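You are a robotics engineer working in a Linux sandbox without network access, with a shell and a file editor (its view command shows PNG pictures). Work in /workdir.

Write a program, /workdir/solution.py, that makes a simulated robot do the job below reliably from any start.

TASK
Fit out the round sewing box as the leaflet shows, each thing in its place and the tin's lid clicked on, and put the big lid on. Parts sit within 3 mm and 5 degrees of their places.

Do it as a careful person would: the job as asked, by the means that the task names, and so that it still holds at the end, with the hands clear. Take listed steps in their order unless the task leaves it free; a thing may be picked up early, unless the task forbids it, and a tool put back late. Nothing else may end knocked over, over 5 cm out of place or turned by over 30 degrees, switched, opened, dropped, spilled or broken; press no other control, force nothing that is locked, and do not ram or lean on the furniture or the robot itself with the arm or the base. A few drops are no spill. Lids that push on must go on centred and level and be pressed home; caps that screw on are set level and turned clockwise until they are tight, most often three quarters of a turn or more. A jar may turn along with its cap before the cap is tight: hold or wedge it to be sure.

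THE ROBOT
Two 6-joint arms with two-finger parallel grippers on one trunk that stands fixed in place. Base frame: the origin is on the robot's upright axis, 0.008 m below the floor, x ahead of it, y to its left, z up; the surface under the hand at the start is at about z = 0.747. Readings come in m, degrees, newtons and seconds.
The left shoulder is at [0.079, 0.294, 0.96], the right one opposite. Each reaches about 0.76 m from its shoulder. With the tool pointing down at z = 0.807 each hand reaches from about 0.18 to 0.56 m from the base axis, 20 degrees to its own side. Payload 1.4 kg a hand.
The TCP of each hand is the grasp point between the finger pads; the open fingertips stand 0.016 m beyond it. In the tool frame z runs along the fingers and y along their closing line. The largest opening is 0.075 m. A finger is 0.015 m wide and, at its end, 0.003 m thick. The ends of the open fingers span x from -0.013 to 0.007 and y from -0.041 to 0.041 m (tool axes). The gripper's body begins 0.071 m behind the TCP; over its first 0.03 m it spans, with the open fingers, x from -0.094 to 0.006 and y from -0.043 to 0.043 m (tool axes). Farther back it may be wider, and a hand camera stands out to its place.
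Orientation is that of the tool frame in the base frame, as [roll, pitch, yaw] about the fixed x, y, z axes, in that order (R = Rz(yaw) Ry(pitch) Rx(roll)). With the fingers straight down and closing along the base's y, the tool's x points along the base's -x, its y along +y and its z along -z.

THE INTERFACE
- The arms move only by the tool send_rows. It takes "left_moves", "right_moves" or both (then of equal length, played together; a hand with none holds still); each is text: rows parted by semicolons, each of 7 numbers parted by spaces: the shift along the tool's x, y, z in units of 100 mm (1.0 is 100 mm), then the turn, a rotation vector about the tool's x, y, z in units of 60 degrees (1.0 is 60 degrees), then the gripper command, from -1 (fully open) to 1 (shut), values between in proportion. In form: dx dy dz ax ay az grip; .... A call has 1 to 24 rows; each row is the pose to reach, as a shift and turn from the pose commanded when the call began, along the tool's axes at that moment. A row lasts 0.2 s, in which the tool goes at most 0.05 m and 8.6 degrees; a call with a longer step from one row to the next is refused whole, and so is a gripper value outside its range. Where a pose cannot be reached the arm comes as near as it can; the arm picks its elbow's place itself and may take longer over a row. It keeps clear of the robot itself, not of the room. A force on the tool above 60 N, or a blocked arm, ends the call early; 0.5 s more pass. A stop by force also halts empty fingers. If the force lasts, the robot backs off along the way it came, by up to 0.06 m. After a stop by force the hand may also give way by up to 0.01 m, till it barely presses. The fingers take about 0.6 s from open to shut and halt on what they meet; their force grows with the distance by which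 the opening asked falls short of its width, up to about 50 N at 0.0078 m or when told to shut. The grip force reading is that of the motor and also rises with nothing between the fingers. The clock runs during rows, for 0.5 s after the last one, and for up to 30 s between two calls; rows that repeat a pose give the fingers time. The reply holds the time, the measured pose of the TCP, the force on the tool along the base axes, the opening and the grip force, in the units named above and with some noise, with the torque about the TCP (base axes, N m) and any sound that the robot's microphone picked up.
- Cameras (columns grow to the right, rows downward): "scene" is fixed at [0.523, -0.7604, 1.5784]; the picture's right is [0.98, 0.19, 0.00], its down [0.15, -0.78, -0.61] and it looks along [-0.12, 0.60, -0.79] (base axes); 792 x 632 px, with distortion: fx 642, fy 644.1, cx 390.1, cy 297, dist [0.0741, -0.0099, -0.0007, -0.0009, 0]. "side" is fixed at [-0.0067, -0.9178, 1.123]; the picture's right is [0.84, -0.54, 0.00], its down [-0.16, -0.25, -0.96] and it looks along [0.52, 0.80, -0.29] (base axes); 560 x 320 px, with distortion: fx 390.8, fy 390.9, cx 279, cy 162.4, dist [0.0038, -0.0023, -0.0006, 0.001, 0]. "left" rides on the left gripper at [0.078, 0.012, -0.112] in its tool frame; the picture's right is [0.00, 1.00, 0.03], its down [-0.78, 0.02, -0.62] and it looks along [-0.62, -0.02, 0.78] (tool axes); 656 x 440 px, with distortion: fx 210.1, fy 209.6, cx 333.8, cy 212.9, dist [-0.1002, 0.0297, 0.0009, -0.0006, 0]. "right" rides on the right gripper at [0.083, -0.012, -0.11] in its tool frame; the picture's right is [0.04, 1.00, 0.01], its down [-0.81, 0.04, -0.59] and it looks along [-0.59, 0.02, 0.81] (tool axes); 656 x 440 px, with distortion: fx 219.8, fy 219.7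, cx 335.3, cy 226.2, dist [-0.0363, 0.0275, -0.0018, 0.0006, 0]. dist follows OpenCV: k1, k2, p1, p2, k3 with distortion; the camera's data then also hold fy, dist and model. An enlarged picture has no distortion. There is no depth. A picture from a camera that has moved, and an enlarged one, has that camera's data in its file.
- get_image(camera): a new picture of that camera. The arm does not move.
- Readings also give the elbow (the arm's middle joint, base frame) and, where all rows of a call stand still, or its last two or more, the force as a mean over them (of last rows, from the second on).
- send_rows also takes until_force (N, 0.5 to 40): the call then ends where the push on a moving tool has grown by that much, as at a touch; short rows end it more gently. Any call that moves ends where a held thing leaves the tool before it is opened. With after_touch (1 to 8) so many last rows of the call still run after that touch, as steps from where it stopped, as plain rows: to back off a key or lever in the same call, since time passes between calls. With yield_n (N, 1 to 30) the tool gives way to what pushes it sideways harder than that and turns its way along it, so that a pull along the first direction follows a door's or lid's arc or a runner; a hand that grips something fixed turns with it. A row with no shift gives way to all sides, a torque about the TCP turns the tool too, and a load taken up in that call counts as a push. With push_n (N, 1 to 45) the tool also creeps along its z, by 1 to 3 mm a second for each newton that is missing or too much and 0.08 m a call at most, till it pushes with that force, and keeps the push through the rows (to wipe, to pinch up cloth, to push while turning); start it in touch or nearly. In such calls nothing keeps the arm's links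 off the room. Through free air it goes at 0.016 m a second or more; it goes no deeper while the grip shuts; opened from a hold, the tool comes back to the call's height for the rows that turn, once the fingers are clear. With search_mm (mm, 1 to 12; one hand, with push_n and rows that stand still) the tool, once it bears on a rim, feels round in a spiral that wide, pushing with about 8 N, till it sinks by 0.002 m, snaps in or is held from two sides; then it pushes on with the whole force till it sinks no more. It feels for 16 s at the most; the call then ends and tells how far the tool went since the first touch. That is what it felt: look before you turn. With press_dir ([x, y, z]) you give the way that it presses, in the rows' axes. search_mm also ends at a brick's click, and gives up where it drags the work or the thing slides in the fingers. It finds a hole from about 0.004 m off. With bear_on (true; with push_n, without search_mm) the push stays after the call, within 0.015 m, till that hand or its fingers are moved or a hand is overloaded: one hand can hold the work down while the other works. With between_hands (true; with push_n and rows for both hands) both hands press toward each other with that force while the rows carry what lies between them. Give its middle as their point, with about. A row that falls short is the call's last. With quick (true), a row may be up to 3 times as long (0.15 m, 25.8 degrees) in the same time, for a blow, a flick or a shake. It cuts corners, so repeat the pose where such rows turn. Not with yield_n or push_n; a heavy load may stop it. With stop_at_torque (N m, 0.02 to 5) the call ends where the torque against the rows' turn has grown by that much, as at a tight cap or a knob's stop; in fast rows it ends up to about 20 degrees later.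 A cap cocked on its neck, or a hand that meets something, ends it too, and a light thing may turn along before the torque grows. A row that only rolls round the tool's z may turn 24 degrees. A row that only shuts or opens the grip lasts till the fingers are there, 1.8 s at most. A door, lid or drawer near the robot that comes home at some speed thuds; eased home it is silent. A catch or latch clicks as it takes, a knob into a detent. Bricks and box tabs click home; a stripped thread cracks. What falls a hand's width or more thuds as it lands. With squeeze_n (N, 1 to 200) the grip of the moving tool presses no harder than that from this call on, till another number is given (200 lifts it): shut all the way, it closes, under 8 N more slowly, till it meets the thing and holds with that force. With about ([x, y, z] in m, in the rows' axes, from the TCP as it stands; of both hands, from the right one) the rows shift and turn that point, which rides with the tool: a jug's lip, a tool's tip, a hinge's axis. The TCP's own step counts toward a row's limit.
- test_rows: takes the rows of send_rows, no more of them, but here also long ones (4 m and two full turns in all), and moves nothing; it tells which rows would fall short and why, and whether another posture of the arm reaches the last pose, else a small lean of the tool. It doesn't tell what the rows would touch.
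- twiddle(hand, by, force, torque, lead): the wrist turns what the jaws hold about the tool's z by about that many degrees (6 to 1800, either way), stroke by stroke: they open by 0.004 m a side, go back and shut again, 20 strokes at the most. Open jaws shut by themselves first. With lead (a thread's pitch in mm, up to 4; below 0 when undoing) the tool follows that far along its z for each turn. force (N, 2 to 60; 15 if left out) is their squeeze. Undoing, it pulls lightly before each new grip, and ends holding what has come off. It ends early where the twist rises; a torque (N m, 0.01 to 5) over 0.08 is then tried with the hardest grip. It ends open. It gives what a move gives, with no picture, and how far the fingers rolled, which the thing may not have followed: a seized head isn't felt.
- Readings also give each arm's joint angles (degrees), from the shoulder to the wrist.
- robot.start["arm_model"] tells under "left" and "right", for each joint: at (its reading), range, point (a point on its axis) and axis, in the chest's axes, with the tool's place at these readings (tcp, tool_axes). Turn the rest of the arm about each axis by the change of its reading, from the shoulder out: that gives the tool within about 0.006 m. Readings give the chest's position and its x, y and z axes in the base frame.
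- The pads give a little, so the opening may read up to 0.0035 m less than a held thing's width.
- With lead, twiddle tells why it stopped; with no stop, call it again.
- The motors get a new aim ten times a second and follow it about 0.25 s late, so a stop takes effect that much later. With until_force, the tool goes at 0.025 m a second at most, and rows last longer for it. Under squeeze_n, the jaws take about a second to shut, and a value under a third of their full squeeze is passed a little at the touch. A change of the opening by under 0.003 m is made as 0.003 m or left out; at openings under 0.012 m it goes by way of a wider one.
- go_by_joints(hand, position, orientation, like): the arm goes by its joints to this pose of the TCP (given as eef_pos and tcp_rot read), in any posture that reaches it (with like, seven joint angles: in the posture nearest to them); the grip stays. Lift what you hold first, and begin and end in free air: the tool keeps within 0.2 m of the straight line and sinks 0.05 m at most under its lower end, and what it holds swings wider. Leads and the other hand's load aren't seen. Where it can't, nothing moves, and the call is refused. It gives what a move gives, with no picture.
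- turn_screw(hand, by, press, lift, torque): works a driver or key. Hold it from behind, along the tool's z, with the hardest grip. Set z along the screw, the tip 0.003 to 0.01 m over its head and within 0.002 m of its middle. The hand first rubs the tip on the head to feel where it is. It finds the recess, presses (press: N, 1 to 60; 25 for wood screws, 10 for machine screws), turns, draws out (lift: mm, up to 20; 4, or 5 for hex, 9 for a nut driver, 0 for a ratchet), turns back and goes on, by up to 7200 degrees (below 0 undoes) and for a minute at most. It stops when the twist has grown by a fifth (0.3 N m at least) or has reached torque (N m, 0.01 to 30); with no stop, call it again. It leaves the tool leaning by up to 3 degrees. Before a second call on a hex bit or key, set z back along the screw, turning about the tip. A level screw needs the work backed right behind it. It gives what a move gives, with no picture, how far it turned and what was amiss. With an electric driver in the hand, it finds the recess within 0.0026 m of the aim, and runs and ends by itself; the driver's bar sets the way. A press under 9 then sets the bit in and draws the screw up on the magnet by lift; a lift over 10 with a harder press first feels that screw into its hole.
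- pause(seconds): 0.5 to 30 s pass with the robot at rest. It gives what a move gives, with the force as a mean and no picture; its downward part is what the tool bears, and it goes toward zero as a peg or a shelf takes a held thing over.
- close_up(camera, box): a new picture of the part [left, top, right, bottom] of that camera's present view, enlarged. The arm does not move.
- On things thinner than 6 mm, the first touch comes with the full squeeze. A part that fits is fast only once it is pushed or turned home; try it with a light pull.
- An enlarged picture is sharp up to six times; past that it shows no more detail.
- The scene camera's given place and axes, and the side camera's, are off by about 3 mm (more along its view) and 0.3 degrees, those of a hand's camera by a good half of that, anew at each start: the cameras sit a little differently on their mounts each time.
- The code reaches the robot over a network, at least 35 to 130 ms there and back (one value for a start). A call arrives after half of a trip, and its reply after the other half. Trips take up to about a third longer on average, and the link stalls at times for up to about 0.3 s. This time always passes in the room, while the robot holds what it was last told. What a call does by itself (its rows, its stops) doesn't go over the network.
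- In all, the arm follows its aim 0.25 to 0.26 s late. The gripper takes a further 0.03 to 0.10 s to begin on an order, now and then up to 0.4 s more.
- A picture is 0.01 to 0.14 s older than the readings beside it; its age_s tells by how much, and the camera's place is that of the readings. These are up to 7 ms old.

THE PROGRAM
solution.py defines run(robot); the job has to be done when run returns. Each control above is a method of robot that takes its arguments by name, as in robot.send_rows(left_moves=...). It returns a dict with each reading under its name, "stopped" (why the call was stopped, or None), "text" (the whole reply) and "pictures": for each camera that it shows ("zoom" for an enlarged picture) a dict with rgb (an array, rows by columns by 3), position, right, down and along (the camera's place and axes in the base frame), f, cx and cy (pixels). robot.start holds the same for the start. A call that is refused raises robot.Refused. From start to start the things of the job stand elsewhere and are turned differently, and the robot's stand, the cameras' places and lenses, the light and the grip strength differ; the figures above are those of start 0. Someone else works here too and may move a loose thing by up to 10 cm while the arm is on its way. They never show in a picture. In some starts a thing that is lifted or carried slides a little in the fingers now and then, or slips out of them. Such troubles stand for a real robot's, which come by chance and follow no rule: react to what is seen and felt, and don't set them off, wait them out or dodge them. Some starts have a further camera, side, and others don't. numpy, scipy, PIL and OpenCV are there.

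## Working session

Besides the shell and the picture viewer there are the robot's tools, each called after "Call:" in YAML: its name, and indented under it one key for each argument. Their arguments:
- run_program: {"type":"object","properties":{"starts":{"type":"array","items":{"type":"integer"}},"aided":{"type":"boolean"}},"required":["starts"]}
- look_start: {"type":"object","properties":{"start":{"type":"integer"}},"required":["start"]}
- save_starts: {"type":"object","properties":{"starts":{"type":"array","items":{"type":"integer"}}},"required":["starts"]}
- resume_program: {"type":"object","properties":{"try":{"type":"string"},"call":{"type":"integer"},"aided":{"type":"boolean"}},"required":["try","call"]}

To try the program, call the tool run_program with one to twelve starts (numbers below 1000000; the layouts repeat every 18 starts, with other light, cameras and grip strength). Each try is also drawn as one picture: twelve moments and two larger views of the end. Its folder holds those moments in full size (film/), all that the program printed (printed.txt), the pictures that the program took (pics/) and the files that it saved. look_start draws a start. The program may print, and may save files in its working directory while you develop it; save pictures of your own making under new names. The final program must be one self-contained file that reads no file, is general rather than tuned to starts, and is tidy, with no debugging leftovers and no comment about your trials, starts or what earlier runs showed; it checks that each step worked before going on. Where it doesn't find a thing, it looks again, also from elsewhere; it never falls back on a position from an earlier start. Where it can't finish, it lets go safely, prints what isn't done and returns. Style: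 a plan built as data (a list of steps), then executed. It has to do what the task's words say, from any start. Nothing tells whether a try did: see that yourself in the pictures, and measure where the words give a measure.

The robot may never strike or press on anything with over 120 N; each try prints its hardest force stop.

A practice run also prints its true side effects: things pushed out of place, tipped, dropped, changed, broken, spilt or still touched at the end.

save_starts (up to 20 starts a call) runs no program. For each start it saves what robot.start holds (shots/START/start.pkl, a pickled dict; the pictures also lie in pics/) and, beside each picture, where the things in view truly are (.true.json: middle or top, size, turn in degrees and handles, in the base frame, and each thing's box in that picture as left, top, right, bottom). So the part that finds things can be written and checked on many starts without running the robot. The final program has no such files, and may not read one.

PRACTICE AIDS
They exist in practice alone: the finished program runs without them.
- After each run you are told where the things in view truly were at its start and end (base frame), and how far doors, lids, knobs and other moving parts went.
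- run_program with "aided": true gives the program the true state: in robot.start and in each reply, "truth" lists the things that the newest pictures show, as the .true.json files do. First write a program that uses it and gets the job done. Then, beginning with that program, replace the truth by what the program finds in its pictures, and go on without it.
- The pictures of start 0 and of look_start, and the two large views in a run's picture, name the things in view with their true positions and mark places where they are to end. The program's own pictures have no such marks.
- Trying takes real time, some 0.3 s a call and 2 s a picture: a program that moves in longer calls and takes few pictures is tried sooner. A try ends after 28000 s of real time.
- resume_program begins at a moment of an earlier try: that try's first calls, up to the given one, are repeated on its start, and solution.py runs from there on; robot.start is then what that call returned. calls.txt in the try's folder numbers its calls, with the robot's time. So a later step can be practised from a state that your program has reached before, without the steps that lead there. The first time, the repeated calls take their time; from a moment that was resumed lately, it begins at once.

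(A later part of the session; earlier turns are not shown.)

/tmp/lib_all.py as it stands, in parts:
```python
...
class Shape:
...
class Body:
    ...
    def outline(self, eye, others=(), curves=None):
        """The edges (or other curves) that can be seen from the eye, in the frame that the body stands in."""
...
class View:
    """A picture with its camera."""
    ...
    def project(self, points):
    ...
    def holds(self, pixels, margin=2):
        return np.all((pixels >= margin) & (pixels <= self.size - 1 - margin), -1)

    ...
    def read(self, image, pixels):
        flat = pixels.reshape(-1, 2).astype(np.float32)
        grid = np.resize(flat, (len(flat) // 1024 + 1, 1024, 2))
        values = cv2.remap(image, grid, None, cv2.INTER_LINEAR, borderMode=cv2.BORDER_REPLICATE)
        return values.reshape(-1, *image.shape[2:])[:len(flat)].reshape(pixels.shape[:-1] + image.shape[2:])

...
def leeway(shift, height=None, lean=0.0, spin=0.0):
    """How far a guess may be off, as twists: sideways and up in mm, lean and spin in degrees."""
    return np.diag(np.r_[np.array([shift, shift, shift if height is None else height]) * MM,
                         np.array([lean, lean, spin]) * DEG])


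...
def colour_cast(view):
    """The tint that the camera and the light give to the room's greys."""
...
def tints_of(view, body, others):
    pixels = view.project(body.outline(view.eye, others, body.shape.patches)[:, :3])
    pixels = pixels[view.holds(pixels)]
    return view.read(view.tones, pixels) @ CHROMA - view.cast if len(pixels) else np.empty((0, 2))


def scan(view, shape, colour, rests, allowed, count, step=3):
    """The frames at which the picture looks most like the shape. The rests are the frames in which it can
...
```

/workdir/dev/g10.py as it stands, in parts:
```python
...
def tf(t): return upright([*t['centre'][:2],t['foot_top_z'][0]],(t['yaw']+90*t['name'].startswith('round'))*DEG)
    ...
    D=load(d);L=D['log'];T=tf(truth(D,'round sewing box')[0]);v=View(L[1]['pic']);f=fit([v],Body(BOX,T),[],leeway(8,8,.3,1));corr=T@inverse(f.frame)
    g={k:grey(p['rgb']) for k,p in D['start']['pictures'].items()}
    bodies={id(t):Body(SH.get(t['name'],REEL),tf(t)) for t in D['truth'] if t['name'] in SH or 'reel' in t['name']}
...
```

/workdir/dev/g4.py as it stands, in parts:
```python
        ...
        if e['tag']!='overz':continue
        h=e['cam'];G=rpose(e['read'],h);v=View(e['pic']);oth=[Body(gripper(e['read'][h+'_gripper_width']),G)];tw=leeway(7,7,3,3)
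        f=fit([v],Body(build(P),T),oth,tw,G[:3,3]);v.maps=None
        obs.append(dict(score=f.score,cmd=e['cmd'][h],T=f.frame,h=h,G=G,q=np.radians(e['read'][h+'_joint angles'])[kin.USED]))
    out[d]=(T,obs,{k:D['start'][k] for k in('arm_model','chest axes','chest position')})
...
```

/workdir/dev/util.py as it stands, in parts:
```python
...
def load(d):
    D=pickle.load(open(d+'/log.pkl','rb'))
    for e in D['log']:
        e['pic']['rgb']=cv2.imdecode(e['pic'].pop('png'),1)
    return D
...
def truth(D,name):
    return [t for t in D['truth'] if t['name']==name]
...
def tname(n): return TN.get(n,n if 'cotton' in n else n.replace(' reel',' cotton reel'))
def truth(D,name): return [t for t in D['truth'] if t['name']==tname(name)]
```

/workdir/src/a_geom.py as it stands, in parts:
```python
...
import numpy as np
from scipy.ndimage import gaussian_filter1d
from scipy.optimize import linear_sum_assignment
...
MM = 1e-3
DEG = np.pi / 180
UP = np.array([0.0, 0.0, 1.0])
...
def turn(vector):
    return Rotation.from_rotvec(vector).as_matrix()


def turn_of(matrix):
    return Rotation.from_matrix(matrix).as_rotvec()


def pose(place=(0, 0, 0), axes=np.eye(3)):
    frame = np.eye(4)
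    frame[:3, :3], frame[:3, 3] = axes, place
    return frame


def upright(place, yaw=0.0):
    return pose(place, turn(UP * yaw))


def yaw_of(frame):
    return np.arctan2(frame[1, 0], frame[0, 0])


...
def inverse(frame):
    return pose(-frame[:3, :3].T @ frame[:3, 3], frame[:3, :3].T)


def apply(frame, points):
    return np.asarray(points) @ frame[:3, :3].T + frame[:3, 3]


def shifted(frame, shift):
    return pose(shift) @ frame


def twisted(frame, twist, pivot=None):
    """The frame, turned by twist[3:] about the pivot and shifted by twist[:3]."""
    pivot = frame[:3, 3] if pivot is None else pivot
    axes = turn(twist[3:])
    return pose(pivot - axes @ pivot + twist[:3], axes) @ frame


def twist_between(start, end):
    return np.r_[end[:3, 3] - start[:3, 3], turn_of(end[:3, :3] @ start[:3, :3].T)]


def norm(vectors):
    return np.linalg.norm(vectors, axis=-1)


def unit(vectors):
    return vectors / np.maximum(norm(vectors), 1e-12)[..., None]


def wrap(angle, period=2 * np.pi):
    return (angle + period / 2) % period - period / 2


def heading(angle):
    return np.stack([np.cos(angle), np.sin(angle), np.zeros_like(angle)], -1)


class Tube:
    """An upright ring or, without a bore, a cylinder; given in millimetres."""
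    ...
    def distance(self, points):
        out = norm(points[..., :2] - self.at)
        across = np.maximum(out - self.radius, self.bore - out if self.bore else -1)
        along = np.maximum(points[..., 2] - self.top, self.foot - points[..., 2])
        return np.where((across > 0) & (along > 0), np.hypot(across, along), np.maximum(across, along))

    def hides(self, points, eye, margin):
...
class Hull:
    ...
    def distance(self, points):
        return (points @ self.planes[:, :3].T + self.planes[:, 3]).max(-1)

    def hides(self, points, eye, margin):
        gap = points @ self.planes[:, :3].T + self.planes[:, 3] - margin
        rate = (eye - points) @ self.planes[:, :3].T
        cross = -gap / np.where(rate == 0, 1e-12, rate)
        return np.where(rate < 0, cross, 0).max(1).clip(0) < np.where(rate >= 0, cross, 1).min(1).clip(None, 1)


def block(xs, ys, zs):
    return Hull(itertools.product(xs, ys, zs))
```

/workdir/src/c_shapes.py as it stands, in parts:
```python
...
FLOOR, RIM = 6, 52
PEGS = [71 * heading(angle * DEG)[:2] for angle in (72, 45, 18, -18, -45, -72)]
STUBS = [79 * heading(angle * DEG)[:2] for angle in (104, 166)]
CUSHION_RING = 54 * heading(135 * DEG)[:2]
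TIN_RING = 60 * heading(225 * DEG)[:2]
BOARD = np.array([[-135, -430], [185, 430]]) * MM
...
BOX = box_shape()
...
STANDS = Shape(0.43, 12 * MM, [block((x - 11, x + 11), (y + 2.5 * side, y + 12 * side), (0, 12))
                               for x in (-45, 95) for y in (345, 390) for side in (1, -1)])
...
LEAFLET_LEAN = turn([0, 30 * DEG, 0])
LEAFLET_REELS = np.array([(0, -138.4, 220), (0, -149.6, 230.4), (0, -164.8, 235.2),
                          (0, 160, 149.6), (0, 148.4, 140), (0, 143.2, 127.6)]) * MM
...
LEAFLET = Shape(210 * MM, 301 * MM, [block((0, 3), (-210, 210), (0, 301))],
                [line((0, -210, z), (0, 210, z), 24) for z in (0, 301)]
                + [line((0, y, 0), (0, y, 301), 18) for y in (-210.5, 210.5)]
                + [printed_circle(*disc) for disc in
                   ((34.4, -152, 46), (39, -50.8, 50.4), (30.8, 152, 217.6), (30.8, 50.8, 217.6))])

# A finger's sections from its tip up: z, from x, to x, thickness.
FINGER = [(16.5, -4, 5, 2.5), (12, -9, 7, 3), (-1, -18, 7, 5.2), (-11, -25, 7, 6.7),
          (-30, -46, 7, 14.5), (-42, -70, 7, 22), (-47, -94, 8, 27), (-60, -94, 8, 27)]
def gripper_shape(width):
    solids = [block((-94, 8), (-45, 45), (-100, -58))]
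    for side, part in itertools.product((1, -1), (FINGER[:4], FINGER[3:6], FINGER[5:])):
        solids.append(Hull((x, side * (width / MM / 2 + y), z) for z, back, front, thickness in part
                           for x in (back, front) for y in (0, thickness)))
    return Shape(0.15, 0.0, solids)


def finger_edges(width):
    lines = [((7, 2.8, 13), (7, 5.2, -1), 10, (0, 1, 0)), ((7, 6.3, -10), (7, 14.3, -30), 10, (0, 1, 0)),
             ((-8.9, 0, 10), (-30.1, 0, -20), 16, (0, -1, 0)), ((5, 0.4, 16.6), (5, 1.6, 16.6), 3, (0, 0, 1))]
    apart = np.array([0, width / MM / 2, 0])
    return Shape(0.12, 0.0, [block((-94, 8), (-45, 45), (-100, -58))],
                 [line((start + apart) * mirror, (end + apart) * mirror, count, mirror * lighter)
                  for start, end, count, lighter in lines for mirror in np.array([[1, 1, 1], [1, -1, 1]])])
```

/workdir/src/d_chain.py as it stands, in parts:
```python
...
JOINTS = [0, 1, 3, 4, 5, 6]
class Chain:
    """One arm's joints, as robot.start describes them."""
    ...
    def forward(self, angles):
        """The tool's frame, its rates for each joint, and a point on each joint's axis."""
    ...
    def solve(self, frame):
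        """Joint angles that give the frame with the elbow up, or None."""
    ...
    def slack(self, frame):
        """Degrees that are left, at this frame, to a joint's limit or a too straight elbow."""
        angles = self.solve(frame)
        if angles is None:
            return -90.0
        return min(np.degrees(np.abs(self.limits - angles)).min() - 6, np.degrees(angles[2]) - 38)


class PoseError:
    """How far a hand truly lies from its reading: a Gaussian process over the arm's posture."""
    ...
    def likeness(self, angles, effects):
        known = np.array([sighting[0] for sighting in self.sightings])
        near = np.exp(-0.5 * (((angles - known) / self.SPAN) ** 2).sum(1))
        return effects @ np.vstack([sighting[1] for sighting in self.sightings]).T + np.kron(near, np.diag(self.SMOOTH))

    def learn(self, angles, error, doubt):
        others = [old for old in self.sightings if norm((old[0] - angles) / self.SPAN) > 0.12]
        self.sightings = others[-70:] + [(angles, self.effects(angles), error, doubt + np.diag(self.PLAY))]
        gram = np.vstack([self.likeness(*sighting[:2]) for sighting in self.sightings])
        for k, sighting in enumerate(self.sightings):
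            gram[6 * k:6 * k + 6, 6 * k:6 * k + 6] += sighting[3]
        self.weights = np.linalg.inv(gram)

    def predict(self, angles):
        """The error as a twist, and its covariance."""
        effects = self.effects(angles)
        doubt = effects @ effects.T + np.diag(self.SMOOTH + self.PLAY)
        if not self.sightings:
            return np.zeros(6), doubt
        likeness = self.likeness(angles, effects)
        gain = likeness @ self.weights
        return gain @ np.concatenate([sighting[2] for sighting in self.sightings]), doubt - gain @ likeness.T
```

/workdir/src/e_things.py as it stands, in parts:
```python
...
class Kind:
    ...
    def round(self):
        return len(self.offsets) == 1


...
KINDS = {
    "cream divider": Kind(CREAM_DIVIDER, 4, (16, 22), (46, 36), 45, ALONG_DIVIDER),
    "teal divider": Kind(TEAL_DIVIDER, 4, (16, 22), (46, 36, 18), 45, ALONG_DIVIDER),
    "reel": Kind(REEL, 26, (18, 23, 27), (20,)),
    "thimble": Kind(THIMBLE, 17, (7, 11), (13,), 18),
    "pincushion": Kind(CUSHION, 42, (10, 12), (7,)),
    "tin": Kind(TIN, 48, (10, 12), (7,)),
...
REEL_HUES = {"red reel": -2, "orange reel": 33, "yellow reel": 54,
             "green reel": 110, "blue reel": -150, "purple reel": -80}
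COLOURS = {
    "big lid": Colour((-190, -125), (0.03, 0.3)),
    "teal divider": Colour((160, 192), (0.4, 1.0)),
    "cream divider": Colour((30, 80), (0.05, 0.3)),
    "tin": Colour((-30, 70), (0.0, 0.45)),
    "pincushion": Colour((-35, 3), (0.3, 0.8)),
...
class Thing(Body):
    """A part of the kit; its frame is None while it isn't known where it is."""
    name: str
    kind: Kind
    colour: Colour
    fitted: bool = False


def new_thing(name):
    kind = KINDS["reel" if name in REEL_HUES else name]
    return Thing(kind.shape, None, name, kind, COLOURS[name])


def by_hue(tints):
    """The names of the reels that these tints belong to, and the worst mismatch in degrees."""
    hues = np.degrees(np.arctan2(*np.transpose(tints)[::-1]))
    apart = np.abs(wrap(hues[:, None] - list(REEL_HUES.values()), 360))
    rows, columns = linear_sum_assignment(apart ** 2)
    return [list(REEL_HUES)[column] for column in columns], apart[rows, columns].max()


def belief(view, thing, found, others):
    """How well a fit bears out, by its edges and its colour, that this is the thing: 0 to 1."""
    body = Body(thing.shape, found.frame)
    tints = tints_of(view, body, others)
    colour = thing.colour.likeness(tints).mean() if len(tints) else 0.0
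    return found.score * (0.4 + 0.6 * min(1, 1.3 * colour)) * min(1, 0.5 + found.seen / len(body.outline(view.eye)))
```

```bash
cd /workdir; python - <<'EOF'
p='src/c_shapes.py';s=open(p).read()
s=s.replace("# A finger's sections","\n# ---------------------------------------------------------------- the robot (millimetres)\n\nTRUNK = Shape(1.6, 1.6, [block((-100, 172), (-435, 435), (795, 852))])\n\n# A finger's sections")
s=s.replace('''def finger_edges(width):''','''def gripper_points(width):
    """Points all over the gripper and its camera, and the extra room that each is to keep."""
    points = list(itertools.product((-94, -70, -45, -20, 8), (-45, -20, 0, 20, 45), (-58, -100)))
    points += itertools.product((64, 97), (-26, 0, 26), (-128, -94))
    heights = np.array([16.5, 14, 12, 9, 6, 2, -2, -6, -11, -17, -23, -30, -36, -42, -47])
    for z, back, front, thickness in zip(*(np.interp(-heights, -np.array(FINGER)[:, 0], c) for c in zip(*FINGER))):
        across = width / MM / 2 + np.array([0, thickness / 2, thickness])
        points += itertools.product(np.linspace(back, front, 7), np.r_[across, -across], [z])
    points = np.array(points, float) * MM
    return points, 0.06 * np.maximum(norm(points) - 0.02, 0)


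def finger_edges(width):''')
open(p,'w').write(s)
p='src/d_chain.py';s=open(p).read()
s=s.replace('''        near = np.exp(-0.5 * (((angles - known) / self.SPAN) ** 2).sum(1))
        return effects @ np.vstack([sighting[1] for sighting in self.sightings]).T + np.kron(near, np.diag(self.SMOOTH))
''','''        apart = norm((angles - known) / self.SPAN)
        return (effects @ np.vstack([sighting[1] for sighting in self.sightings]).T
                + np.kron(np.exp(-0.5 * apart ** 2), np.diag(self.SMOOTH))
                + np.kron(np.exp(-1.5 * apart), np.diag(self.PLAY)))
''')
s=s.replace("error, doubt + np.diag(self.PLAY))]","error, doubt)]")
s=s.replace("doubt - gain @ likeness.T","doubt - gain @ likeness.T + np.diag(self.PLAY)")
open(p,'w').write(s)
EOF
cat > src/f_hand.py <<'EOF'


# ---------------------------------------------------------------- cameras and hands

WIDEST = 0.075
PINCH = np.array([-3, 0, 9]) * MM
ROW_UNITS = np.repeat([0.1, 60 * DEG], 3)


class Setback(Exception):
    """Something went wrong that another attempt may mend."""


class Impasse(Exception):
    """The job can't go on."""


def tool_axes(yaw, tilt):
    """Fingers down, leaning by the tilt toward the heading yaw; the camera is behind them."""
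    return turn(UP * yaw) @ turn([0, -tilt, 0]) @ np.diag([-1.0, 1, -1])


def round_about(body, margin):
    """Points that enclose a body, for framing a picture of it."""
    places = np.vstack([edge(np.array([1.0, 0, 1]))[:, :3] for edge in body.shape.edges])
    corners = np.array(list(itertools.product(*zip(places.min(0), places.max(0)))))
    points = apply(body.frame, corners if body.shape.radius < 0.05 else places)
    return (points[:, None] + margin * np.r_[np.eye(3), -np.eye(3)]).reshape(-1, 3)


class Camera:
    def __init__(self, robot, name):
        self.robot, self.name = robot, name
        self.model = View(robot.start["pictures"][name])
        self.given, self.correction = self.model.frame, np.eye(4)
        self.cast = colour_cast(self.model)

    def shoot(self, points=None):
        """A picture, enlarged to the part that shows the points if there are any."""
        self.model.frame = self.correction @ self.given
        size = self.model.size
        if points is not None:
            pixels = self.model.project(points).clip(0, size)
            half = size / 2 * max(1 / 6, (np.ptp(pixels, axis=0) / size).max())
            if half[0] < 0.45 * size[0]:
                middle = np.clip((pixels.min(0) + pixels.max(0)) / 2, half, size - half)
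                reply = self.robot.close_up(camera=self.name, box=[int(v) for v in (*middle - half, *middle + half)])
                return View(reply["pictures"]["zoom"], self.correction, self.cast)
        return View(self.robot.get_image(camera=self.name)["pictures"][self.name], self.correction, self.cast)


class Hand:
    """One arm. Its frame is where the tool truly is; its reading and command are in the robot's own terms."""

    def __init__(self, robot, side):
        self.robot, self.side = robot, side
        self.chain = Chain(robot.start, side)
        self.error = PoseError(self.chain)
        self.camera = Camera(robot, side)
        self.fingers, self.opening, self.clicks = np.eye(4), WIDEST, 0
        self.load, self.hold, self.parked = None, None, False
        self.take_in(robot.start)
        self.command, self.trim = self.reading, np.zeros(6)
        self.mount = inverse(self.reading) @ self.camera.given

    def take_in(self, reply):
        place, turned, angles, self.width = (reply[f"{self.side}_{name}"] for name in
                                             ("eef_pos", "tcp_rot", "joint angles", "gripper_width"))
        self.reading = pose(place, Rotation.from_euler("xyz", turned, degrees=True).as_matrix())
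        self.angles = np.radians(angles)[JOINTS]
        self.frame = twisted(self.reading, self.error.predict(self.angles)[0])
        self.clicks += "click" in reply.get("text", "").lower()
        if self.load:
            self.load.frame = self.frame @ self.hold

    def learn(self, frame, doubt):
        self.error.learn(self.angles, twist_between(self.reading, frame), doubt)
        self.frame = twisted(self.reading, self.error.predict(self.angles)[0])
        if self.load:
            self.load.frame = self.frame @ self.hold

    def shoot(self, points=None):
        self.camera.given = self.reading @ self.mount
        self.camera.correction = self.frame @ inverse(self.reading @ self.fingers)
        return self.camera.shoot(points)

    def bodies(self):
        """The gripper and the arm's links, as they stand in a camera's way."""
        joints = [*self.chain.forward(self.angles)[2][1:5], apply(self.frame, [-0.044, 0, -0.1])]
        bodies = [Body(gripper_shape(self.width), self.frame)]
        for start, end in zip(joints, joints[1:]):
            length, along = norm(end - start), unit(end - start)
            axes = turn(unit(np.cross(UP, along)) * np.arccos(along[2]))
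            bodies.append(Body(Shape(0.038, length, [Tube(38, 0, length / MM)]), pose(start, axes)))
        return bodies

    def play(self, commands, **options):
        """Send the commands as rows; the reason why they were stopped, if they were."""
        grip = 1 - 2 * self.opening / WIDEST
        for first in range(0, len(commands), 24):
            part = commands[first:first + 24]
            rows = [[*twist_between(np.eye(4), inverse(self.command) @ frame) / ROW_UNITS, grip] for frame in part]
            text = "; ".join(" ".join(f"{value:.5f}" for value in row) for row in rows)
            reply = self.robot.send_rows(**{f"{self.side}_moves": text}, **options)
            self.take_in(reply)
            self.command = part[-1]
            if reply["stopped"] or norm(self.command[:3, 3] - self.reading[:3, 3]) > 0.025:
                self.command = self.reading
                return reply["stopped"] or "it fell short"
        return None

    def follow(self, commands):
        reason = self.play(commands + commands[-1:])
        if reason:
            raise Setback(f"the {self.side} arm stopped: {reason}")

    def reading_at(self, frame):
        """What the arm will read when the tool truly is at the frame."""
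        reading = twisted(frame, -twist_between(self.reading, self.frame))
        angles = self.chain.solve(reading)
        return reading if angles is None else twisted(frame, -self.error.predict(angles)[0])

    def glide(self, frame, pace=0.02):
        """Go straight to the frame, by at most that many metres a row."""
        way = twist_between(self.command, twisted(self.reading_at(frame), self.trim))
        count = max(norm(way[:3]) / pace, norm(way[3:]) / (6 * DEG))
        self.follow([twisted(self.command, way * part) for part in eased(count)])

    def steer(self, frame, gain=0.6, level=False):
        """Aim off, from now on, by a part of what the tool misses the frame by."""
        miss = twist_between(self.frame, frame) * [1, 1, not level, 1, 1, 1]
        limit = np.diag(leeway(5, 10, 2, 2))
        self.trim = np.clip(self.trim + gain * miss, -limit, limit)

    def settle(self, frame, within, points=(PINCH,)):
        """Glide to the frame and mend the aim till those points of the tool are over their places."""
        for _ in range(7):
            self.glide(frame)
            if norm((apply(self.frame, points) - apply(frame, points)) * [1, 1, 0.4]).max() < within:
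                return
            self.steer(frame)

    def travel(self, frame):
        """Swing round the arm's base to the frame, never lower than the lower end."""
        ends = [self.command, self.reading_at(frame)]
        places = np.array([end[:3, 3] - self.chain.base for end in ends])
        bearings = np.arctan2(places[:, 1], places[:, 0])
        yaws = bearings + wrap(np.array([np.arctan2(-end[0, 1], end[1, 1]) for end in ends]) - bearings)
        polar = np.c_[bearings, norm(places[:, :2]), places[:, 2], yaws]
        change = polar[1] - polar[0]
        lean = turn_of(turn(-UP * change[3]) @ ends[1][:3, :3] @ ends[0][:3, :3].T)
        length = norm(change[:3] * [polar[:, 1].max(), 1, 1])
        commands = []
        for part in eased(max(length / 0.04, np.hypot(change[3], norm(lean)) / (7.5 * DEG))):
            bearing, reach, z, _ = polar[0] + part * change
            commands.append(pose(self.chain.base + reach * heading(bearing) + UP * z,
                                 turn(UP * part * change[3]) @ turn(part * lean) @ ends[0][:3, :3]))
        self.parked, self.trim = False, np.zeros(6)
        self.follow(commands)

    def open(self, opening):
        self.opening = min(opening, WIDEST)
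        self.play([self.command] * 3)

    def shut(self, squeeze):
        self.opening = 0.0
        self.play([self.command] * 6, squeeze_n=squeeze)

    def park(self):
        """Swing out to the side, where the arm hides nothing and leaves the other one room."""
        if not self.parked:
            bearing = 85 * DEG * np.sign(self.chain.base[1])
            self.glide(shifted(self.frame, UP * np.clip(self.chain.base[2] - self.frame[2, 3], 0, 0.04)))
            self.travel(pose(self.chain.base + 0.32 * heading(bearing) + UP * 0.04, tool_axes(bearing, 0)))
            self.parked = True


def eased(count):
    """Parts of a way, starting and ending gently, in steps of at most 1 / count."""
    speeds = [1.0]
    while sum(speeds) < count * max(speeds):
        length = len(speeds) + 1
        speeds = [min(k + 1, length - k, 3) for k in range(length)]
    return np.cumsum(speeds) / sum(speeds)
EOF
cat > src/g_bench.py <<'EOF'


# ---------------------------------------------------------------- what is where

SURE, LIKELY = 0.58, 0.4
CARRY = 80 * MM


class Bench:
    """What is known of the work: the box, the leaflet and the parts, all as the scene camera places them."""

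    def __init__(self, robot):
        self.hands = [Hand(robot, side) for side in ("left", "right")]
        self.scene = Camera(robot, "scene")
        self.things = [new_thing(name) for name in (*COLOURS, "thimble")]
        self.box = self.leaflet = None

    @property
    def level(self):
        return self.box.frame[2, 3]

    def named(self, name):
        return [thing for thing in self.things if thing.name == name]

    def obstacles(self, *but):
        bodies = [self.box, self.leaflet, Body(STANDS, self.box.frame), Body(TRUNK, np.eye(4)), *self.things]
        return [body for body in bodies if body and body.frame is not None and body not in but]

    def screens(self, *but):
        """All that can stand in a camera's way."""
        return self.obstacles(*but) + [body for hand in self.hands for body in hand.bodies()]

    def on_board(self, places, margin=0.0):
        local = apply(inverse(self.box.frame), places)[:, :2]
        return np.all((local > BOARD[0] + margin) & (local < BOARD[1] - margin), 1)

    def employ(self, hand):
        """Make room for this hand and, the first time, find out where it and its fingers truly are."""
        for other in self.hands:
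            if other is not hand:
                other.park()
        if hand.error.sightings:
            return
        for number, (back, height, tilt) in enumerate(((0.08, 0.2, 15), (0.1, 0.13, 5), (0.02, 0.12, 30))):
            hand.travel(self.vantage(hand, self.box.frame[:3, 3], back, height, tilt))
            if number == 0:
                fingers = Body(finger_edges(hand.width), hand.frame)
                found = fit([hand.shoot(round_about(fingers, 0.01))], fingers, [], leeway(2, 2, 0.2, 0.2))
                if found.score > LIKELY:
                    hand.fingers = inverse(hand.frame) @ found.frame
            self.orient(hand)
        if not hand.error.sightings:
            raise Setback(f"the {hand.side} hand's camera doesn't find the box")

    def vantage(self, hand, point, back, height, tilt, turned=0):
        """A frame that the hand can reach, about that far short of the point and that high over it."""
        way = (point - hand.chain.base)[:2]
        bearing = np.arctan2(way[1], way[0])
        for reach in np.arange(max(norm(way) - back, 0.27), 0.25, -0.02):
            place = [*(hand.chain.base + reach * heading(bearing))[:2], point[2] + height]
            frame = pose(place, tool_axes(bearing + turned * DEG, tilt * DEG))
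            if hand.chain.slack(frame) > 5:
                break
        return frame

    def orient(self, hand, points=None):
        """The hand's picture, after one enlarged to the points; the box in them tells where the hand truly is."""
        views = [hand.shoot()] if points is None else [hand.shoot(points), hand.shoot()]
        twists = 1.5 * np.linalg.cholesky(hand.error.predict(hand.angles)[1]).T
        before = hand.frame
        found = fit(views[::-1], self.box, self.screens(self.box), twists, before[:3, 3])
        if found.score > 0.5 and found.seen > 60:
            hand.learn(self.box.frame @ inverse(found.frame) @ before, 4 * found.doubt)
            for view in views:
                view.frame = hand.frame @ inverse(before) @ view.frame
        return views

    def find_box(self, view):
        """Find the box, and set the scene camera so that the box stands level."""
        guesses = scan(view, BOX, None, [upright(UP * 0.755)], lambda places: norm(places[:, :2] - [0.45, 0]) < 0.45, 5)
        fits = [fit([view], Body(BOX, frame), [], leeway(4, 4, 0, 5)) for frame in guesses]
        if not fits:
            raise Impasse("the box isn't to be seen")
        rough = Body(BOX, max(fits, key=lambda found: found.score).frame)
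        near = self.scene.shoot(round_about(rough, 0.01))
        fits = [fit([near], Body(BOX, rough.frame @ upright((0, 0, 0), yaw * DEG)), [], leeway(4, 4, 0.3, 3))
                for yaw in (0, -10, 10)]
        found = max(fits, key=lambda found: found.score)
        if found.score < SURE:
            raise Impasse("the box isn't to be seen")
        self.box = Body(BOX, upright(found.frame[:3, 3], yaw_of(found.frame)))
        self.scene.correction = self.box.frame @ inverse(found.frame) @ self.scene.correction

    def find_leaflet(self, view):
        rests = [pose(UP * (self.level - 8 * MM), turn(UP * (yaw_of(self.box.frame) + yaw * DEG)) @ LEAFLET_LEAN)
                 for yaw in range(-30, 31, 3)]
        behind = apply(self.box.frame, [0.35, 0, 0])
        guesses = scan(view, LEAFLET, None, rests, lambda places: norm((places - behind)[:, :2]) < 0.3, 4, 4)
        fits = [fit([view], Body(LEAFLET, frame), self.screens(), leeway(6, 3, 0.5, 2)) for frame in guesses]
        for found in sorted(fits, key=lambda found: found.score):
            if found.score > 0.7 and found.seen > 60:
                self.leaflet = Body(LEAFLET, found.frame)

    def read_leaflet(self):
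        """The reels' names in the order of the pegs, from the tops of the reels in the leaflet's drawings."""
        tints = {}
        ring = heading(np.arange(12) * np.pi / 6)[:, ::-1] * 3.5 * MM
        for camera in self.leaflet_viewpoints():
            if self.leaflet is None:
                self.find_leaflet(camera.shoot())
            for first in (0, 3) if self.leaflet else ():
                view = camera.shoot(round_about(self.leaflet, 0.01))
                found = fit([view], self.leaflet, self.screens(self.leaflet), leeway(4, 4, 0.7, 1))
                spots = apply(found.frame, LEAFLET_REELS[first:first + 3, None] + ring)
                points = spots.reshape(-1, 3)
                if (found.score < SURE or not view.holds(view.project(points), 4).all()
                        or any(body.hides(points, view.eye, 3 * MM).any() for body in self.screens(self.leaflet))):
                    continue
                paper = apply(found.frame, LEAFLET_REELS[first + 1] + np.vstack([ring * k for k in range(6, 12)]))
                view = camera.shoot(paper)
                tones = view.read(view.tones, view.project(paper))
                white = np.median(tones[tones.sum(1) >= np.percentile(tones.sum(1), 70)], 0)
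                tints[first] = (np.median(view.read(view.tones, view.project(spots)), 1) - white) @ CHROMA
            if len(tints) == 2:
                names, mismatch = by_hue(np.vstack([tints[0], tints[3]]))
                if mismatch < 25:
                    return names
        raise Impasse("the leaflet can't be read")

    def leaflet_viewpoints(self):
        yield self.scene
        for hand in self.hands:
            self.employ(hand)
            for turned in (40, -40):
                hand.travel(self.vantage(hand, apply(self.box.frame, [0.25, 0, 0]), 0.25, 0.25, 45, turned))
                yield hand

    def allowed(self, thing, rest):
        """A test of where the thing's middle may be when it lies like that."""
        def test(places):
            free = self.on_board(places, -0.01)
            for body in self.obstacles(thing, self.leaflet):
                if body.shape not in (STANDS, TRUNK):
                    free[free] &= body.distance(places[free] * [1, 1, 0] + UP * (rest[2, 3] + 3 * MM)) > 2 * MM
            return free
        return test

    def rests(self, thing):
        yaws = (0,) if thing.kind.round else range(-88, 89, 4)
        return [upright(UP * self.level, yaw_of(self.box.frame) + yaw * DEG) for yaw in yaws]

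    def spot(self, views, thing):
        """Search the pictures for the thing and note where it is, if they show it for sure."""
        rests, screens, best = self.rests(thing), self.screens(thing), SURE
        allowed = self.allowed(thing, rests[0])
        for view in views:
            for frame in scan(view, thing.shape, thing.colour, rests, allowed, 3, 3 if thing.extent < 0.05 else 6):
                found = fit([view], Body(thing.shape, frame), screens, leeway(2, 1, 0, 0 if thing.kind.round else 2),
                            searching=thing.extent > 0.05)
                worth = belief(view, thing, found, screens)
                if worth > best:
                    best, thing.frame = worth, found.frame
                    thing.tint = np.median(tints_of(view, thing, screens), 0)

    def viewpoints(self):
        """Sets of pictures of the whole board, from one place after another."""
        for hand in self.hands:
            hand.park()
        corners = np.array(list(itertools.product(BOARD[:, 0], (-0.15, 0.15), (0, 0.03))))
        yield [self.scene.shoot(apply(self.box.frame, corners + [0, y, 0])) for y in (-0.29, -0.08, 0.13, 0.31)]
        for hand in self.hands:
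            self.employ(hand)
            side = np.sign(hand.chain.base[1])
            for x, y in ((0.03, 0.3), (0.03, 0.15), (0.2, 0.15), (0.2, 0), (-0.05, 0)):
                hand.travel(self.vantage(hand, apply(self.box.frame, [x, y * side, 0]), 0.0, 0.14, -10))
                yield self.orient(hand)

    def find(self, wanted):
        """Look for all that isn't accounted for, till the wanted things are found."""
        for views in self.viewpoints():
            for thing in self.things:
                if thing.frame is None:
                    self.spot(views, thing)
            if all(thing.frame is not None for thing in wanted):
                return
        raise Impasse("not found: " + ", ".join(thing.name for thing in wanted if thing.frame is None))

    def survey(self):
        for hand in self.hands:
            hand.park()
        self.find_box(self.scene.shoot())
        self.find(self.things)
        reels = [thing for thing in self.things if thing.name in REEL_HUES]
        for reel, name in zip(reels, by_hue([reel.tint for reel in reels])[0]):
            reel.name, reel.colour = name, COLOURS[name]

    def review(self, hand):
        """See whether the loose things are still where they were; the names of those that aren't."""
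        loose = [thing for thing in self.things if thing.frame is not None and not thing.fitted]
        near = [thing for thing in loose if norm(thing.middle - hand.frame[:3, 3]) < 0.24]
        views = [*self.orient(hand), self.scene.shoot(np.vstack([round_about(thing, 0.03) for thing in near]))]
        gone = []
        for thing in near:
            screens, verdicts = self.screens(thing), []
            for view in views:
                found = fit([view], thing, screens, leeway(2.5, 1, 0, 0 if thing.kind.round else 1))
                if found.seen > 0.4 * len(thing.outline(view.eye)):
                    verdicts.append(belief(view, thing, found, screens) > LIKELY)
                    if verdicts[-1]:
                        thing.frame = found.frame
                        break
            if verdicts and not any(verdicts):
                gone.append(thing)
        for thing in gone:
            thing.frame = None
        for thing in gone:
            self.spot(views[::-1], thing)
        return [thing.name for thing in gone]

    def sight(self, hand, thing):
        """Measure from close by where a thing stands against the hand."""
        view = hand.shoot(round_about(thing, 0.015))
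        found = fit([view], thing, self.screens(thing), leeway(3, 1.5, 0, 0 if thing.kind.round else 1.5))
        if found.score < LIKELY:
            thing.frame = None
            raise Setback(f"the {thing.name} isn't where it was")
        thing.frame = found.frame

    def measure(self, hand, thing, twists, pivot=None):
        """Measure a thing against the box, with the hand's and the scene camera together."""
        views = [self.orient(hand, round_about(thing, 0.02))[0], self.scene.shoot(round_about(thing, 0.02))]
        screens = self.screens(thing)
        fits = [fit(views, thing, screens, twists, pivot, searching=False)]
        if fits[0].score < 0.75:
            fits += [fit(order, thing, screens, twists, pivot) for order in (views, views[::-1])]
        return max(fits, key=lambda found: found.score)

    def watch(self, hand):
        """Measure how the hand holds its load."""
        thing = hand.load
        if hand.width < thing.kind.width * MM - min(5, 0.9 * thing.kind.width) * MM:
            hand.load = thing.frame = None
            raise Setback(f"the {thing.name} slipped out of the fingers")
        axes = hand.frame[:3, :3].T
        ahead = np.cross(axes[1], thing.frame[:3, 2])
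        turns = [3 * axes[1], 0.7 * ahead] + ([] if thing.kind.round else [0.7 * thing.frame[:3, 2]])
        twists = block_diag(axes * np.array([[2], [1], [2]]) * MM, np.array(turns) * DEG)
        found = self.measure(hand, thing, twists, apply(hand.frame, PINCH))
        if found.score > LIKELY:
            thing.frame, hand.hold = found.frame, inverse(hand.frame) @ found.frame
EOF
cat > src/h_plan.py <<'EOF'


# ---------------------------------------------------------------- choosing how to take hold

TILTS = (0, 10, 20, 28, 35, 42)
PICK_GAP, RELEASE_GAP = 5.5 * MM, 2.5 * MM


@dataclass
class Move:
    """Taking a thing to the target; the grasp is the tool's frame in the thing's."""
    cost: float
    hand: Hand
    grasp: np.ndarray
    target: np.ndarray
    gates: tuple = ()


def opening_for(kind, gap):
    return max(kind.width * MM + 2 * gap, 14 * MM)


def grasp_at(tilt, tip, offset=0):
    """The tool's frame over a thing's foot, with the lowest corner of the fingers that high."""
    axes = tool_axes(0, tilt * DEG)
    lowest = ((np.array([[5, 0, 16.5], [-4, 0, 16.5]]) * MM - PINCH) @ axes[2]).min()
    return pose([offset * MM, 0, tip * MM - lowest], axes) @ pose(-PINCH)


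def spins_of(kind):
    """The turns about its axis that leave a thing as it was."""
    return [upright((0, 0, 0), yaw * DEG) for yaw in range(0, 360, 10 if kind.round else 180)]


def best_stance(bench, hand, thing, frame, grasp, opening, bound=50.0):
    """The cost of having the grasp on the thing at that frame, and the spin of the thing that makes it least.
    What counts is the room round the gripper, the arm's reach and the camera's sight of the thing."""
    spins = spins_of(thing.kind)
    tools = np.array([frame @ spin @ grasp for spin in spins])
    points, extra = gripper_points(opening)
    points = np.array([apply(tool, points) for tool in tools])
    near = [body for body in bench.obstacles(thing) if body.distance(frame[None, :3, 3])[0] < 0.24]
    room = np.min([body.distance(points) - extra for body in near] + [points[..., 2] - bench.level + 4 * MM], (0, 2)) / MM
    costs = (np.maximum(6 - room, 0) / 4) ** 2 + 3 * np.maximum(0.5 - room, 0) + 0.3 * np.exp(-np.maximum(room, 0) / 8)
    way = unit((frame[:3, 3] - hand.chain.base) * [1, 1, 0])
    aside = np.arccos(np.clip(np.cross(tools[:, :3, 1], UP) @ way, -1, 1))
    costs += 0.15 * aside ** 2 + 99 * (aside > 125 * DEG)
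    marks = apply(frame, np.outer([0.4, 0.7, 1, 1.3], UP * thing.shape.height))
    best = bound, None
    for k in np.argsort(costs):
        if costs[k] >= best[0]:
            break
        eye = (tools[k] @ hand.mount)[:3, 3]
        cost = costs[k] + 1.5 * np.any([body.hides(marks, eye, 0) for body in near], 0).mean()
        for height in (0, CARRY):
            if cost < best[0]:
                cost += 0.5 * (max(12 - hand.chain.slack(shifted(tools[k], UP * height)), 0) / 12) ** 3
        if cost < best[0]:
            best = cost, spins[k]
    return best


def best_move(bench, hands, thing, start, target, bound=50.0):
    """The cheapest way for one of the hands to take the upright thing from the start to the target."""
    kind, best = thing.kind, Move(bound, None, None, target)
    options = [(((tilt - 14) / 30) ** 2 + 0.25 * kind.tips.index(tip) + 0.25 * kind.offsets.index(offset),
                tilt, tip, offset) for tilt, tip, offset in itertools.product(TILTS, kind.tips, kind.offsets)]
    for (cost, *option), hand in itertools.product(sorted(options), hands):
        if cost >= best.cost or max(norm((end[:3, 3] - hand.chain.base)[:2]) for end in (start, target)) > 0.76:
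            continue
        grasp = grasp_at(*option)
        placing, last = best_stance(bench, hand, thing, target, grasp, opening_for(kind, RELEASE_GAP), best.cost - cost)
        if last is None:
            continue
        cost += placing
        picking, first = best_stance(bench, hand, thing, start, grasp, opening_for(kind, PICK_GAP), best.cost - cost)
        if first is not None:
            best = Move(cost + picking, hand, first @ grasp, target @ last @ inverse(first))
    return best


def free_spots(bench, thing):
    """Frames at which the thing can be set down on the board, those that both hands reach easily first."""
    grid = np.mgrid[BOARD[0, 0]:BOARD[1, 0]:0.015, BOARD[0, 1]:BOARD[1, 1]:0.015, 0:1].reshape(3, -1).T
    places = apply(bench.box.frame, grid)
    along = [0] if thing.kind.round else np.linspace(-1, 1, 15) * thing.shape.radius
    girth = thing.shape.radius if thing.kind.round else 0
    feet = places[:, None] + np.outer(along, bench.box.frame[:3, 0]) + UP * 5 * MM
    room = np.min([body.distance(feet) for body in bench.obstacles(thing)], (0, 2)) - girth
    good = (room > 6 * MM) & bench.on_board(feet[:, 0], girth + 0.01) & bench.on_board(feet[:, -1], girth + 0.01)
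    reach = np.max([norm((places - hand.chain.base)[:, :2]) for hand in bench.hands], 0)
    costs = np.maximum(reach, 0.46) - 4 * np.minimum(room, 0.035)
    chosen = []
    for place in places[good][np.argsort(costs[good])]:
        if len(chosen) < 4 and all(norm(place - other) > 0.04 for other in chosen):
            chosen.append(place)
    return [upright(place, yaw_of(bench.box.frame)) for place in chosen]


def next_move(bench, thing, seat):
    """The move to the seat or, where neither hand can do that well, to a spot where the other one takes over."""
    best = best_move(bench, bench.hands, thing, thing.frame, seat)
    best.gates, total = thing.kind.gates, best.cost - 2.5
    for spot in free_spots(bench, thing) if total > 0 else ():
        onward = best_move(bench, bench.hands, thing, spot, seat, total)
        first = best_move(bench, bench.hands, thing, thing.frame, spot, total - onward.cost)
        if first.hand:
            best, total = first, first.cost + onward.cost
    if best.hand is None:
        raise Impasse(f"neither hand can take the {thing.name} to its place")
    return best
EOF
cat > src/i_job.py <<'EOF'


# ---------------------------------------------------------------- handling

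def ends_of(thing):
    """The points of a thing's foot that have to meet their places."""
    return np.outer([0] if thing.kind.round else [-1, 1], [thing.shape.radius, 0, 0])


def miss_of(thing, target):
    """How far a thing's foot is off the target sideways, and how high over it."""
    ends = apply(thing.frame, ends_of(thing))
    places = apply(target, ends_of(thing))
    misses = min(ends - places, ends - places[::-1], key=lambda apart: norm(apart).sum())
    return norm(misses[:, :2]).max(), misses[:, 2].max()


def aloft(bench, tool):
    """The tool's frame, raised so that the empty fingers pass over everything."""
    return shifted(tool, UP * max(bench.level + CARRY + 0.02 - tool[2, 3], 0.0))


def pick(bench, thing, move):
    hand, kind = move.hand, thing.kind
    bench.employ(hand)
    hand.opening = opening_for(kind, PICK_GAP)
    hand.travel(aloft(bench, thing.frame @ move.grasp))
    gone = bench.review(hand)
    if gone:
        raise Setback("no longer where it was: " + ", ".join(gone))
    clear = round_about(thing, 0.0)[:, 2].max() + 0.025 - (thing.frame @ move.grasp)[2, 3]
    hand.settle(shifted(thing.frame @ move.grasp, UP * clear), 2 * MM)
    bench.sight(hand, thing)
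    hand.settle(shifted(thing.frame @ move.grasp, UP * (clear - 4 * MM)), 1.2 * MM)
    hand.settle(shifted(thing.frame @ move.grasp, UP * 3 * MM), 1.5 * MM)
    bench.sight(hand, thing)
    hand.settle(thing.frame @ move.grasp, 0.8 * MM)
    hand.shut(kind.squeeze)
    if not -min(5, 0.9 * kind.width) < hand.width / MM - kind.width < 3:
        hand.open(opening_for(kind, PICK_GAP))
        raise Setback(f"the fingers didn't get hold of the {thing.name}")
    hand.load, hand.hold = thing, inverse(hand.frame) @ thing.frame
    bench.watch(hand)


def carry(bench, hand, target):
    """Lift the load, out from under the robot's own platform if need be, and take it over the target."""
    thing = hand.load
    outward = 0.0
    while Body(TRUNK, np.eye(4)).distance(round_about(thing, 0.0) + [outward, 0, 0.06]).min() < 0.015:
        outward += 0.005
    if outward:
        hand.glide(shifted(hand.frame, UP * 0.01), 0.008)
        hand.glide(shifted(hand.frame, [outward, 0, 0]), 0.012)
    hand.glide(shifted(hand.frame, UP * (bench.level + CARRY - thing.frame[2, 3])), 0.015)
    hand.travel(shifted(target, UP * (bench.level + CARRY - target[2, 3])) @ inverse(hand.hold))
    bench.watch(hand)


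def line_up(bench, hand, frame, within):
    """Bring the load to the frame, as the cameras measure it."""
    thing = hand.load
    for _ in range(4):
        hand.settle(frame @ inverse(hand.hold), 0.7 * within, apply(hand.hold, ends_of(thing)))
        bench.watch(hand)
        aside, over = miss_of(thing, frame)
        if aside < within and abs(over) < 1.5 * MM:
            return


def lower(hand, target, heights):
    for height in heights:
        tool = shifted(target, UP * height * MM) @ inverse(hand.hold)
        hand.glide(tool, 2.5 * MM)
        hand.steer(tool, 0.4, level=True)


def pass_gate(bench, hand, target, gate):
    """Lower the load into a lead-in that begins that many millimetres over its seat."""
    for attempt in range(8):
        aim = shifted(target, heading(2.4 * attempt) * 0.45 * MM * np.sqrt(max(attempt - 1, 0)))
        line_up(bench, hand, shifted(aim, UP * (gate + 3) * MM), 0.7 * MM)
        lower(hand, aim, gate - np.array([-1, 1, 3, 6]))
        bench.watch(hand)
        if miss_of(hand.load, target)[1] < (gate - 3) * MM:
            return
    raise Setback(f"the {hand.load.name} doesn't go in")


def let_go(bench, hand):
    thing, hand.load = hand.load, None
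    if thing:
        hand.open(opening_for(thing.kind, RELEASE_GAP))
        hand.glide(shifted(hand.frame, UP * 0.03), 0.008)
    hand.glide(aloft(bench, hand.frame))


def put_down(bench, thing, move):
    hand = move.hand
    carry(bench, hand, move.target)
    line_up(bench, hand, shifted(move.target, UP * (max(move.gates, default=0) + 10) * MM), 3 * MM)
    for gate in move.gates:
        pass_gate(bench, hand, move.target, gate)
    lower(hand, move.target, np.arange(-1, max(min(move.gates, default=12) - 6, 0), 5)[::-1])
    bench.watch(hand)
    let_go(bench, hand)
    inspect(bench, hand, thing)


def inspect(bench, hand, thing):
    found = bench.measure(hand, thing, leeway(2, 2, 2, 0 if thing.kind.round else 1))
    thing.frame = found.frame if found.score > LIKELY else None


def seat_thing(bench, thing, seat):
    """Make one move toward the seat; whether the thing sits there now."""
    if thing.frame is None:
        bench.find([thing])
    move = next_move(bench, thing, seat)
    pick(bench, thing, move)
    put_down(bench, thing, move)
    if thing.frame is not None:
        aside, over = miss_of(thing, seat)
        thing.fitted = aside < 3 * MM and over < 8 * MM
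    return thing.fitted


def press_home(bench, thing, seat):
    """Press on the middle of a lid with the fingertips; whether it clicked."""
    options = []
    for hand, tilt in itertools.product(bench.hands, TILTS):
        grasp = pose(UP * thing.shape.height, tool_axes(0, tilt * DEG)) @ pose([-3 * MM, 0, -16.5 * MM])
        cost, spin = best_stance(bench, hand, thing, thing.frame, grasp, 0.016)
        if spin is not None:
            options.append((cost + (tilt / 30) ** 2 + 0.5 * hand.parked, hand, thing.frame @ spin @ grasp))
    _, hand, tool = min(options, key=lambda option: option[0])
    bench.employ(hand)
    hand.opening = 0.016
    hand.travel(aloft(bench, tool))
    hand.settle(shifted(tool, UP * 0.012), 2 * MM)
    bench.orient(hand)
    hand.settle(shifted(tool, UP * 2 * MM), 1 * MM)
    clicks = hand.clicks
    for force in (15, 30, 45):
        hand.play([hand.command] * 12, push_n=force, press_dir=(-hand.frame[2, :3]).tolist())
        if hand.clicks > clicks:
            break
    hand.command = hand.reading
    let_go(bench, hand)
    inspect(bench, hand, thing)
    return True


# ---------------------------------------------------------------- the plan

@dataclass
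class Step:
    title: str
    action: object
    thing: Thing
    base: Body
    seat: np.ndarray


def make_plan(bench, reel_order):
    def on_floor(at, yaw=0):
        return upright(np.array([*at, FLOOR]) * MM, yaw * DEG)

    box, tin = bench.box, bench.named("tin")[0]
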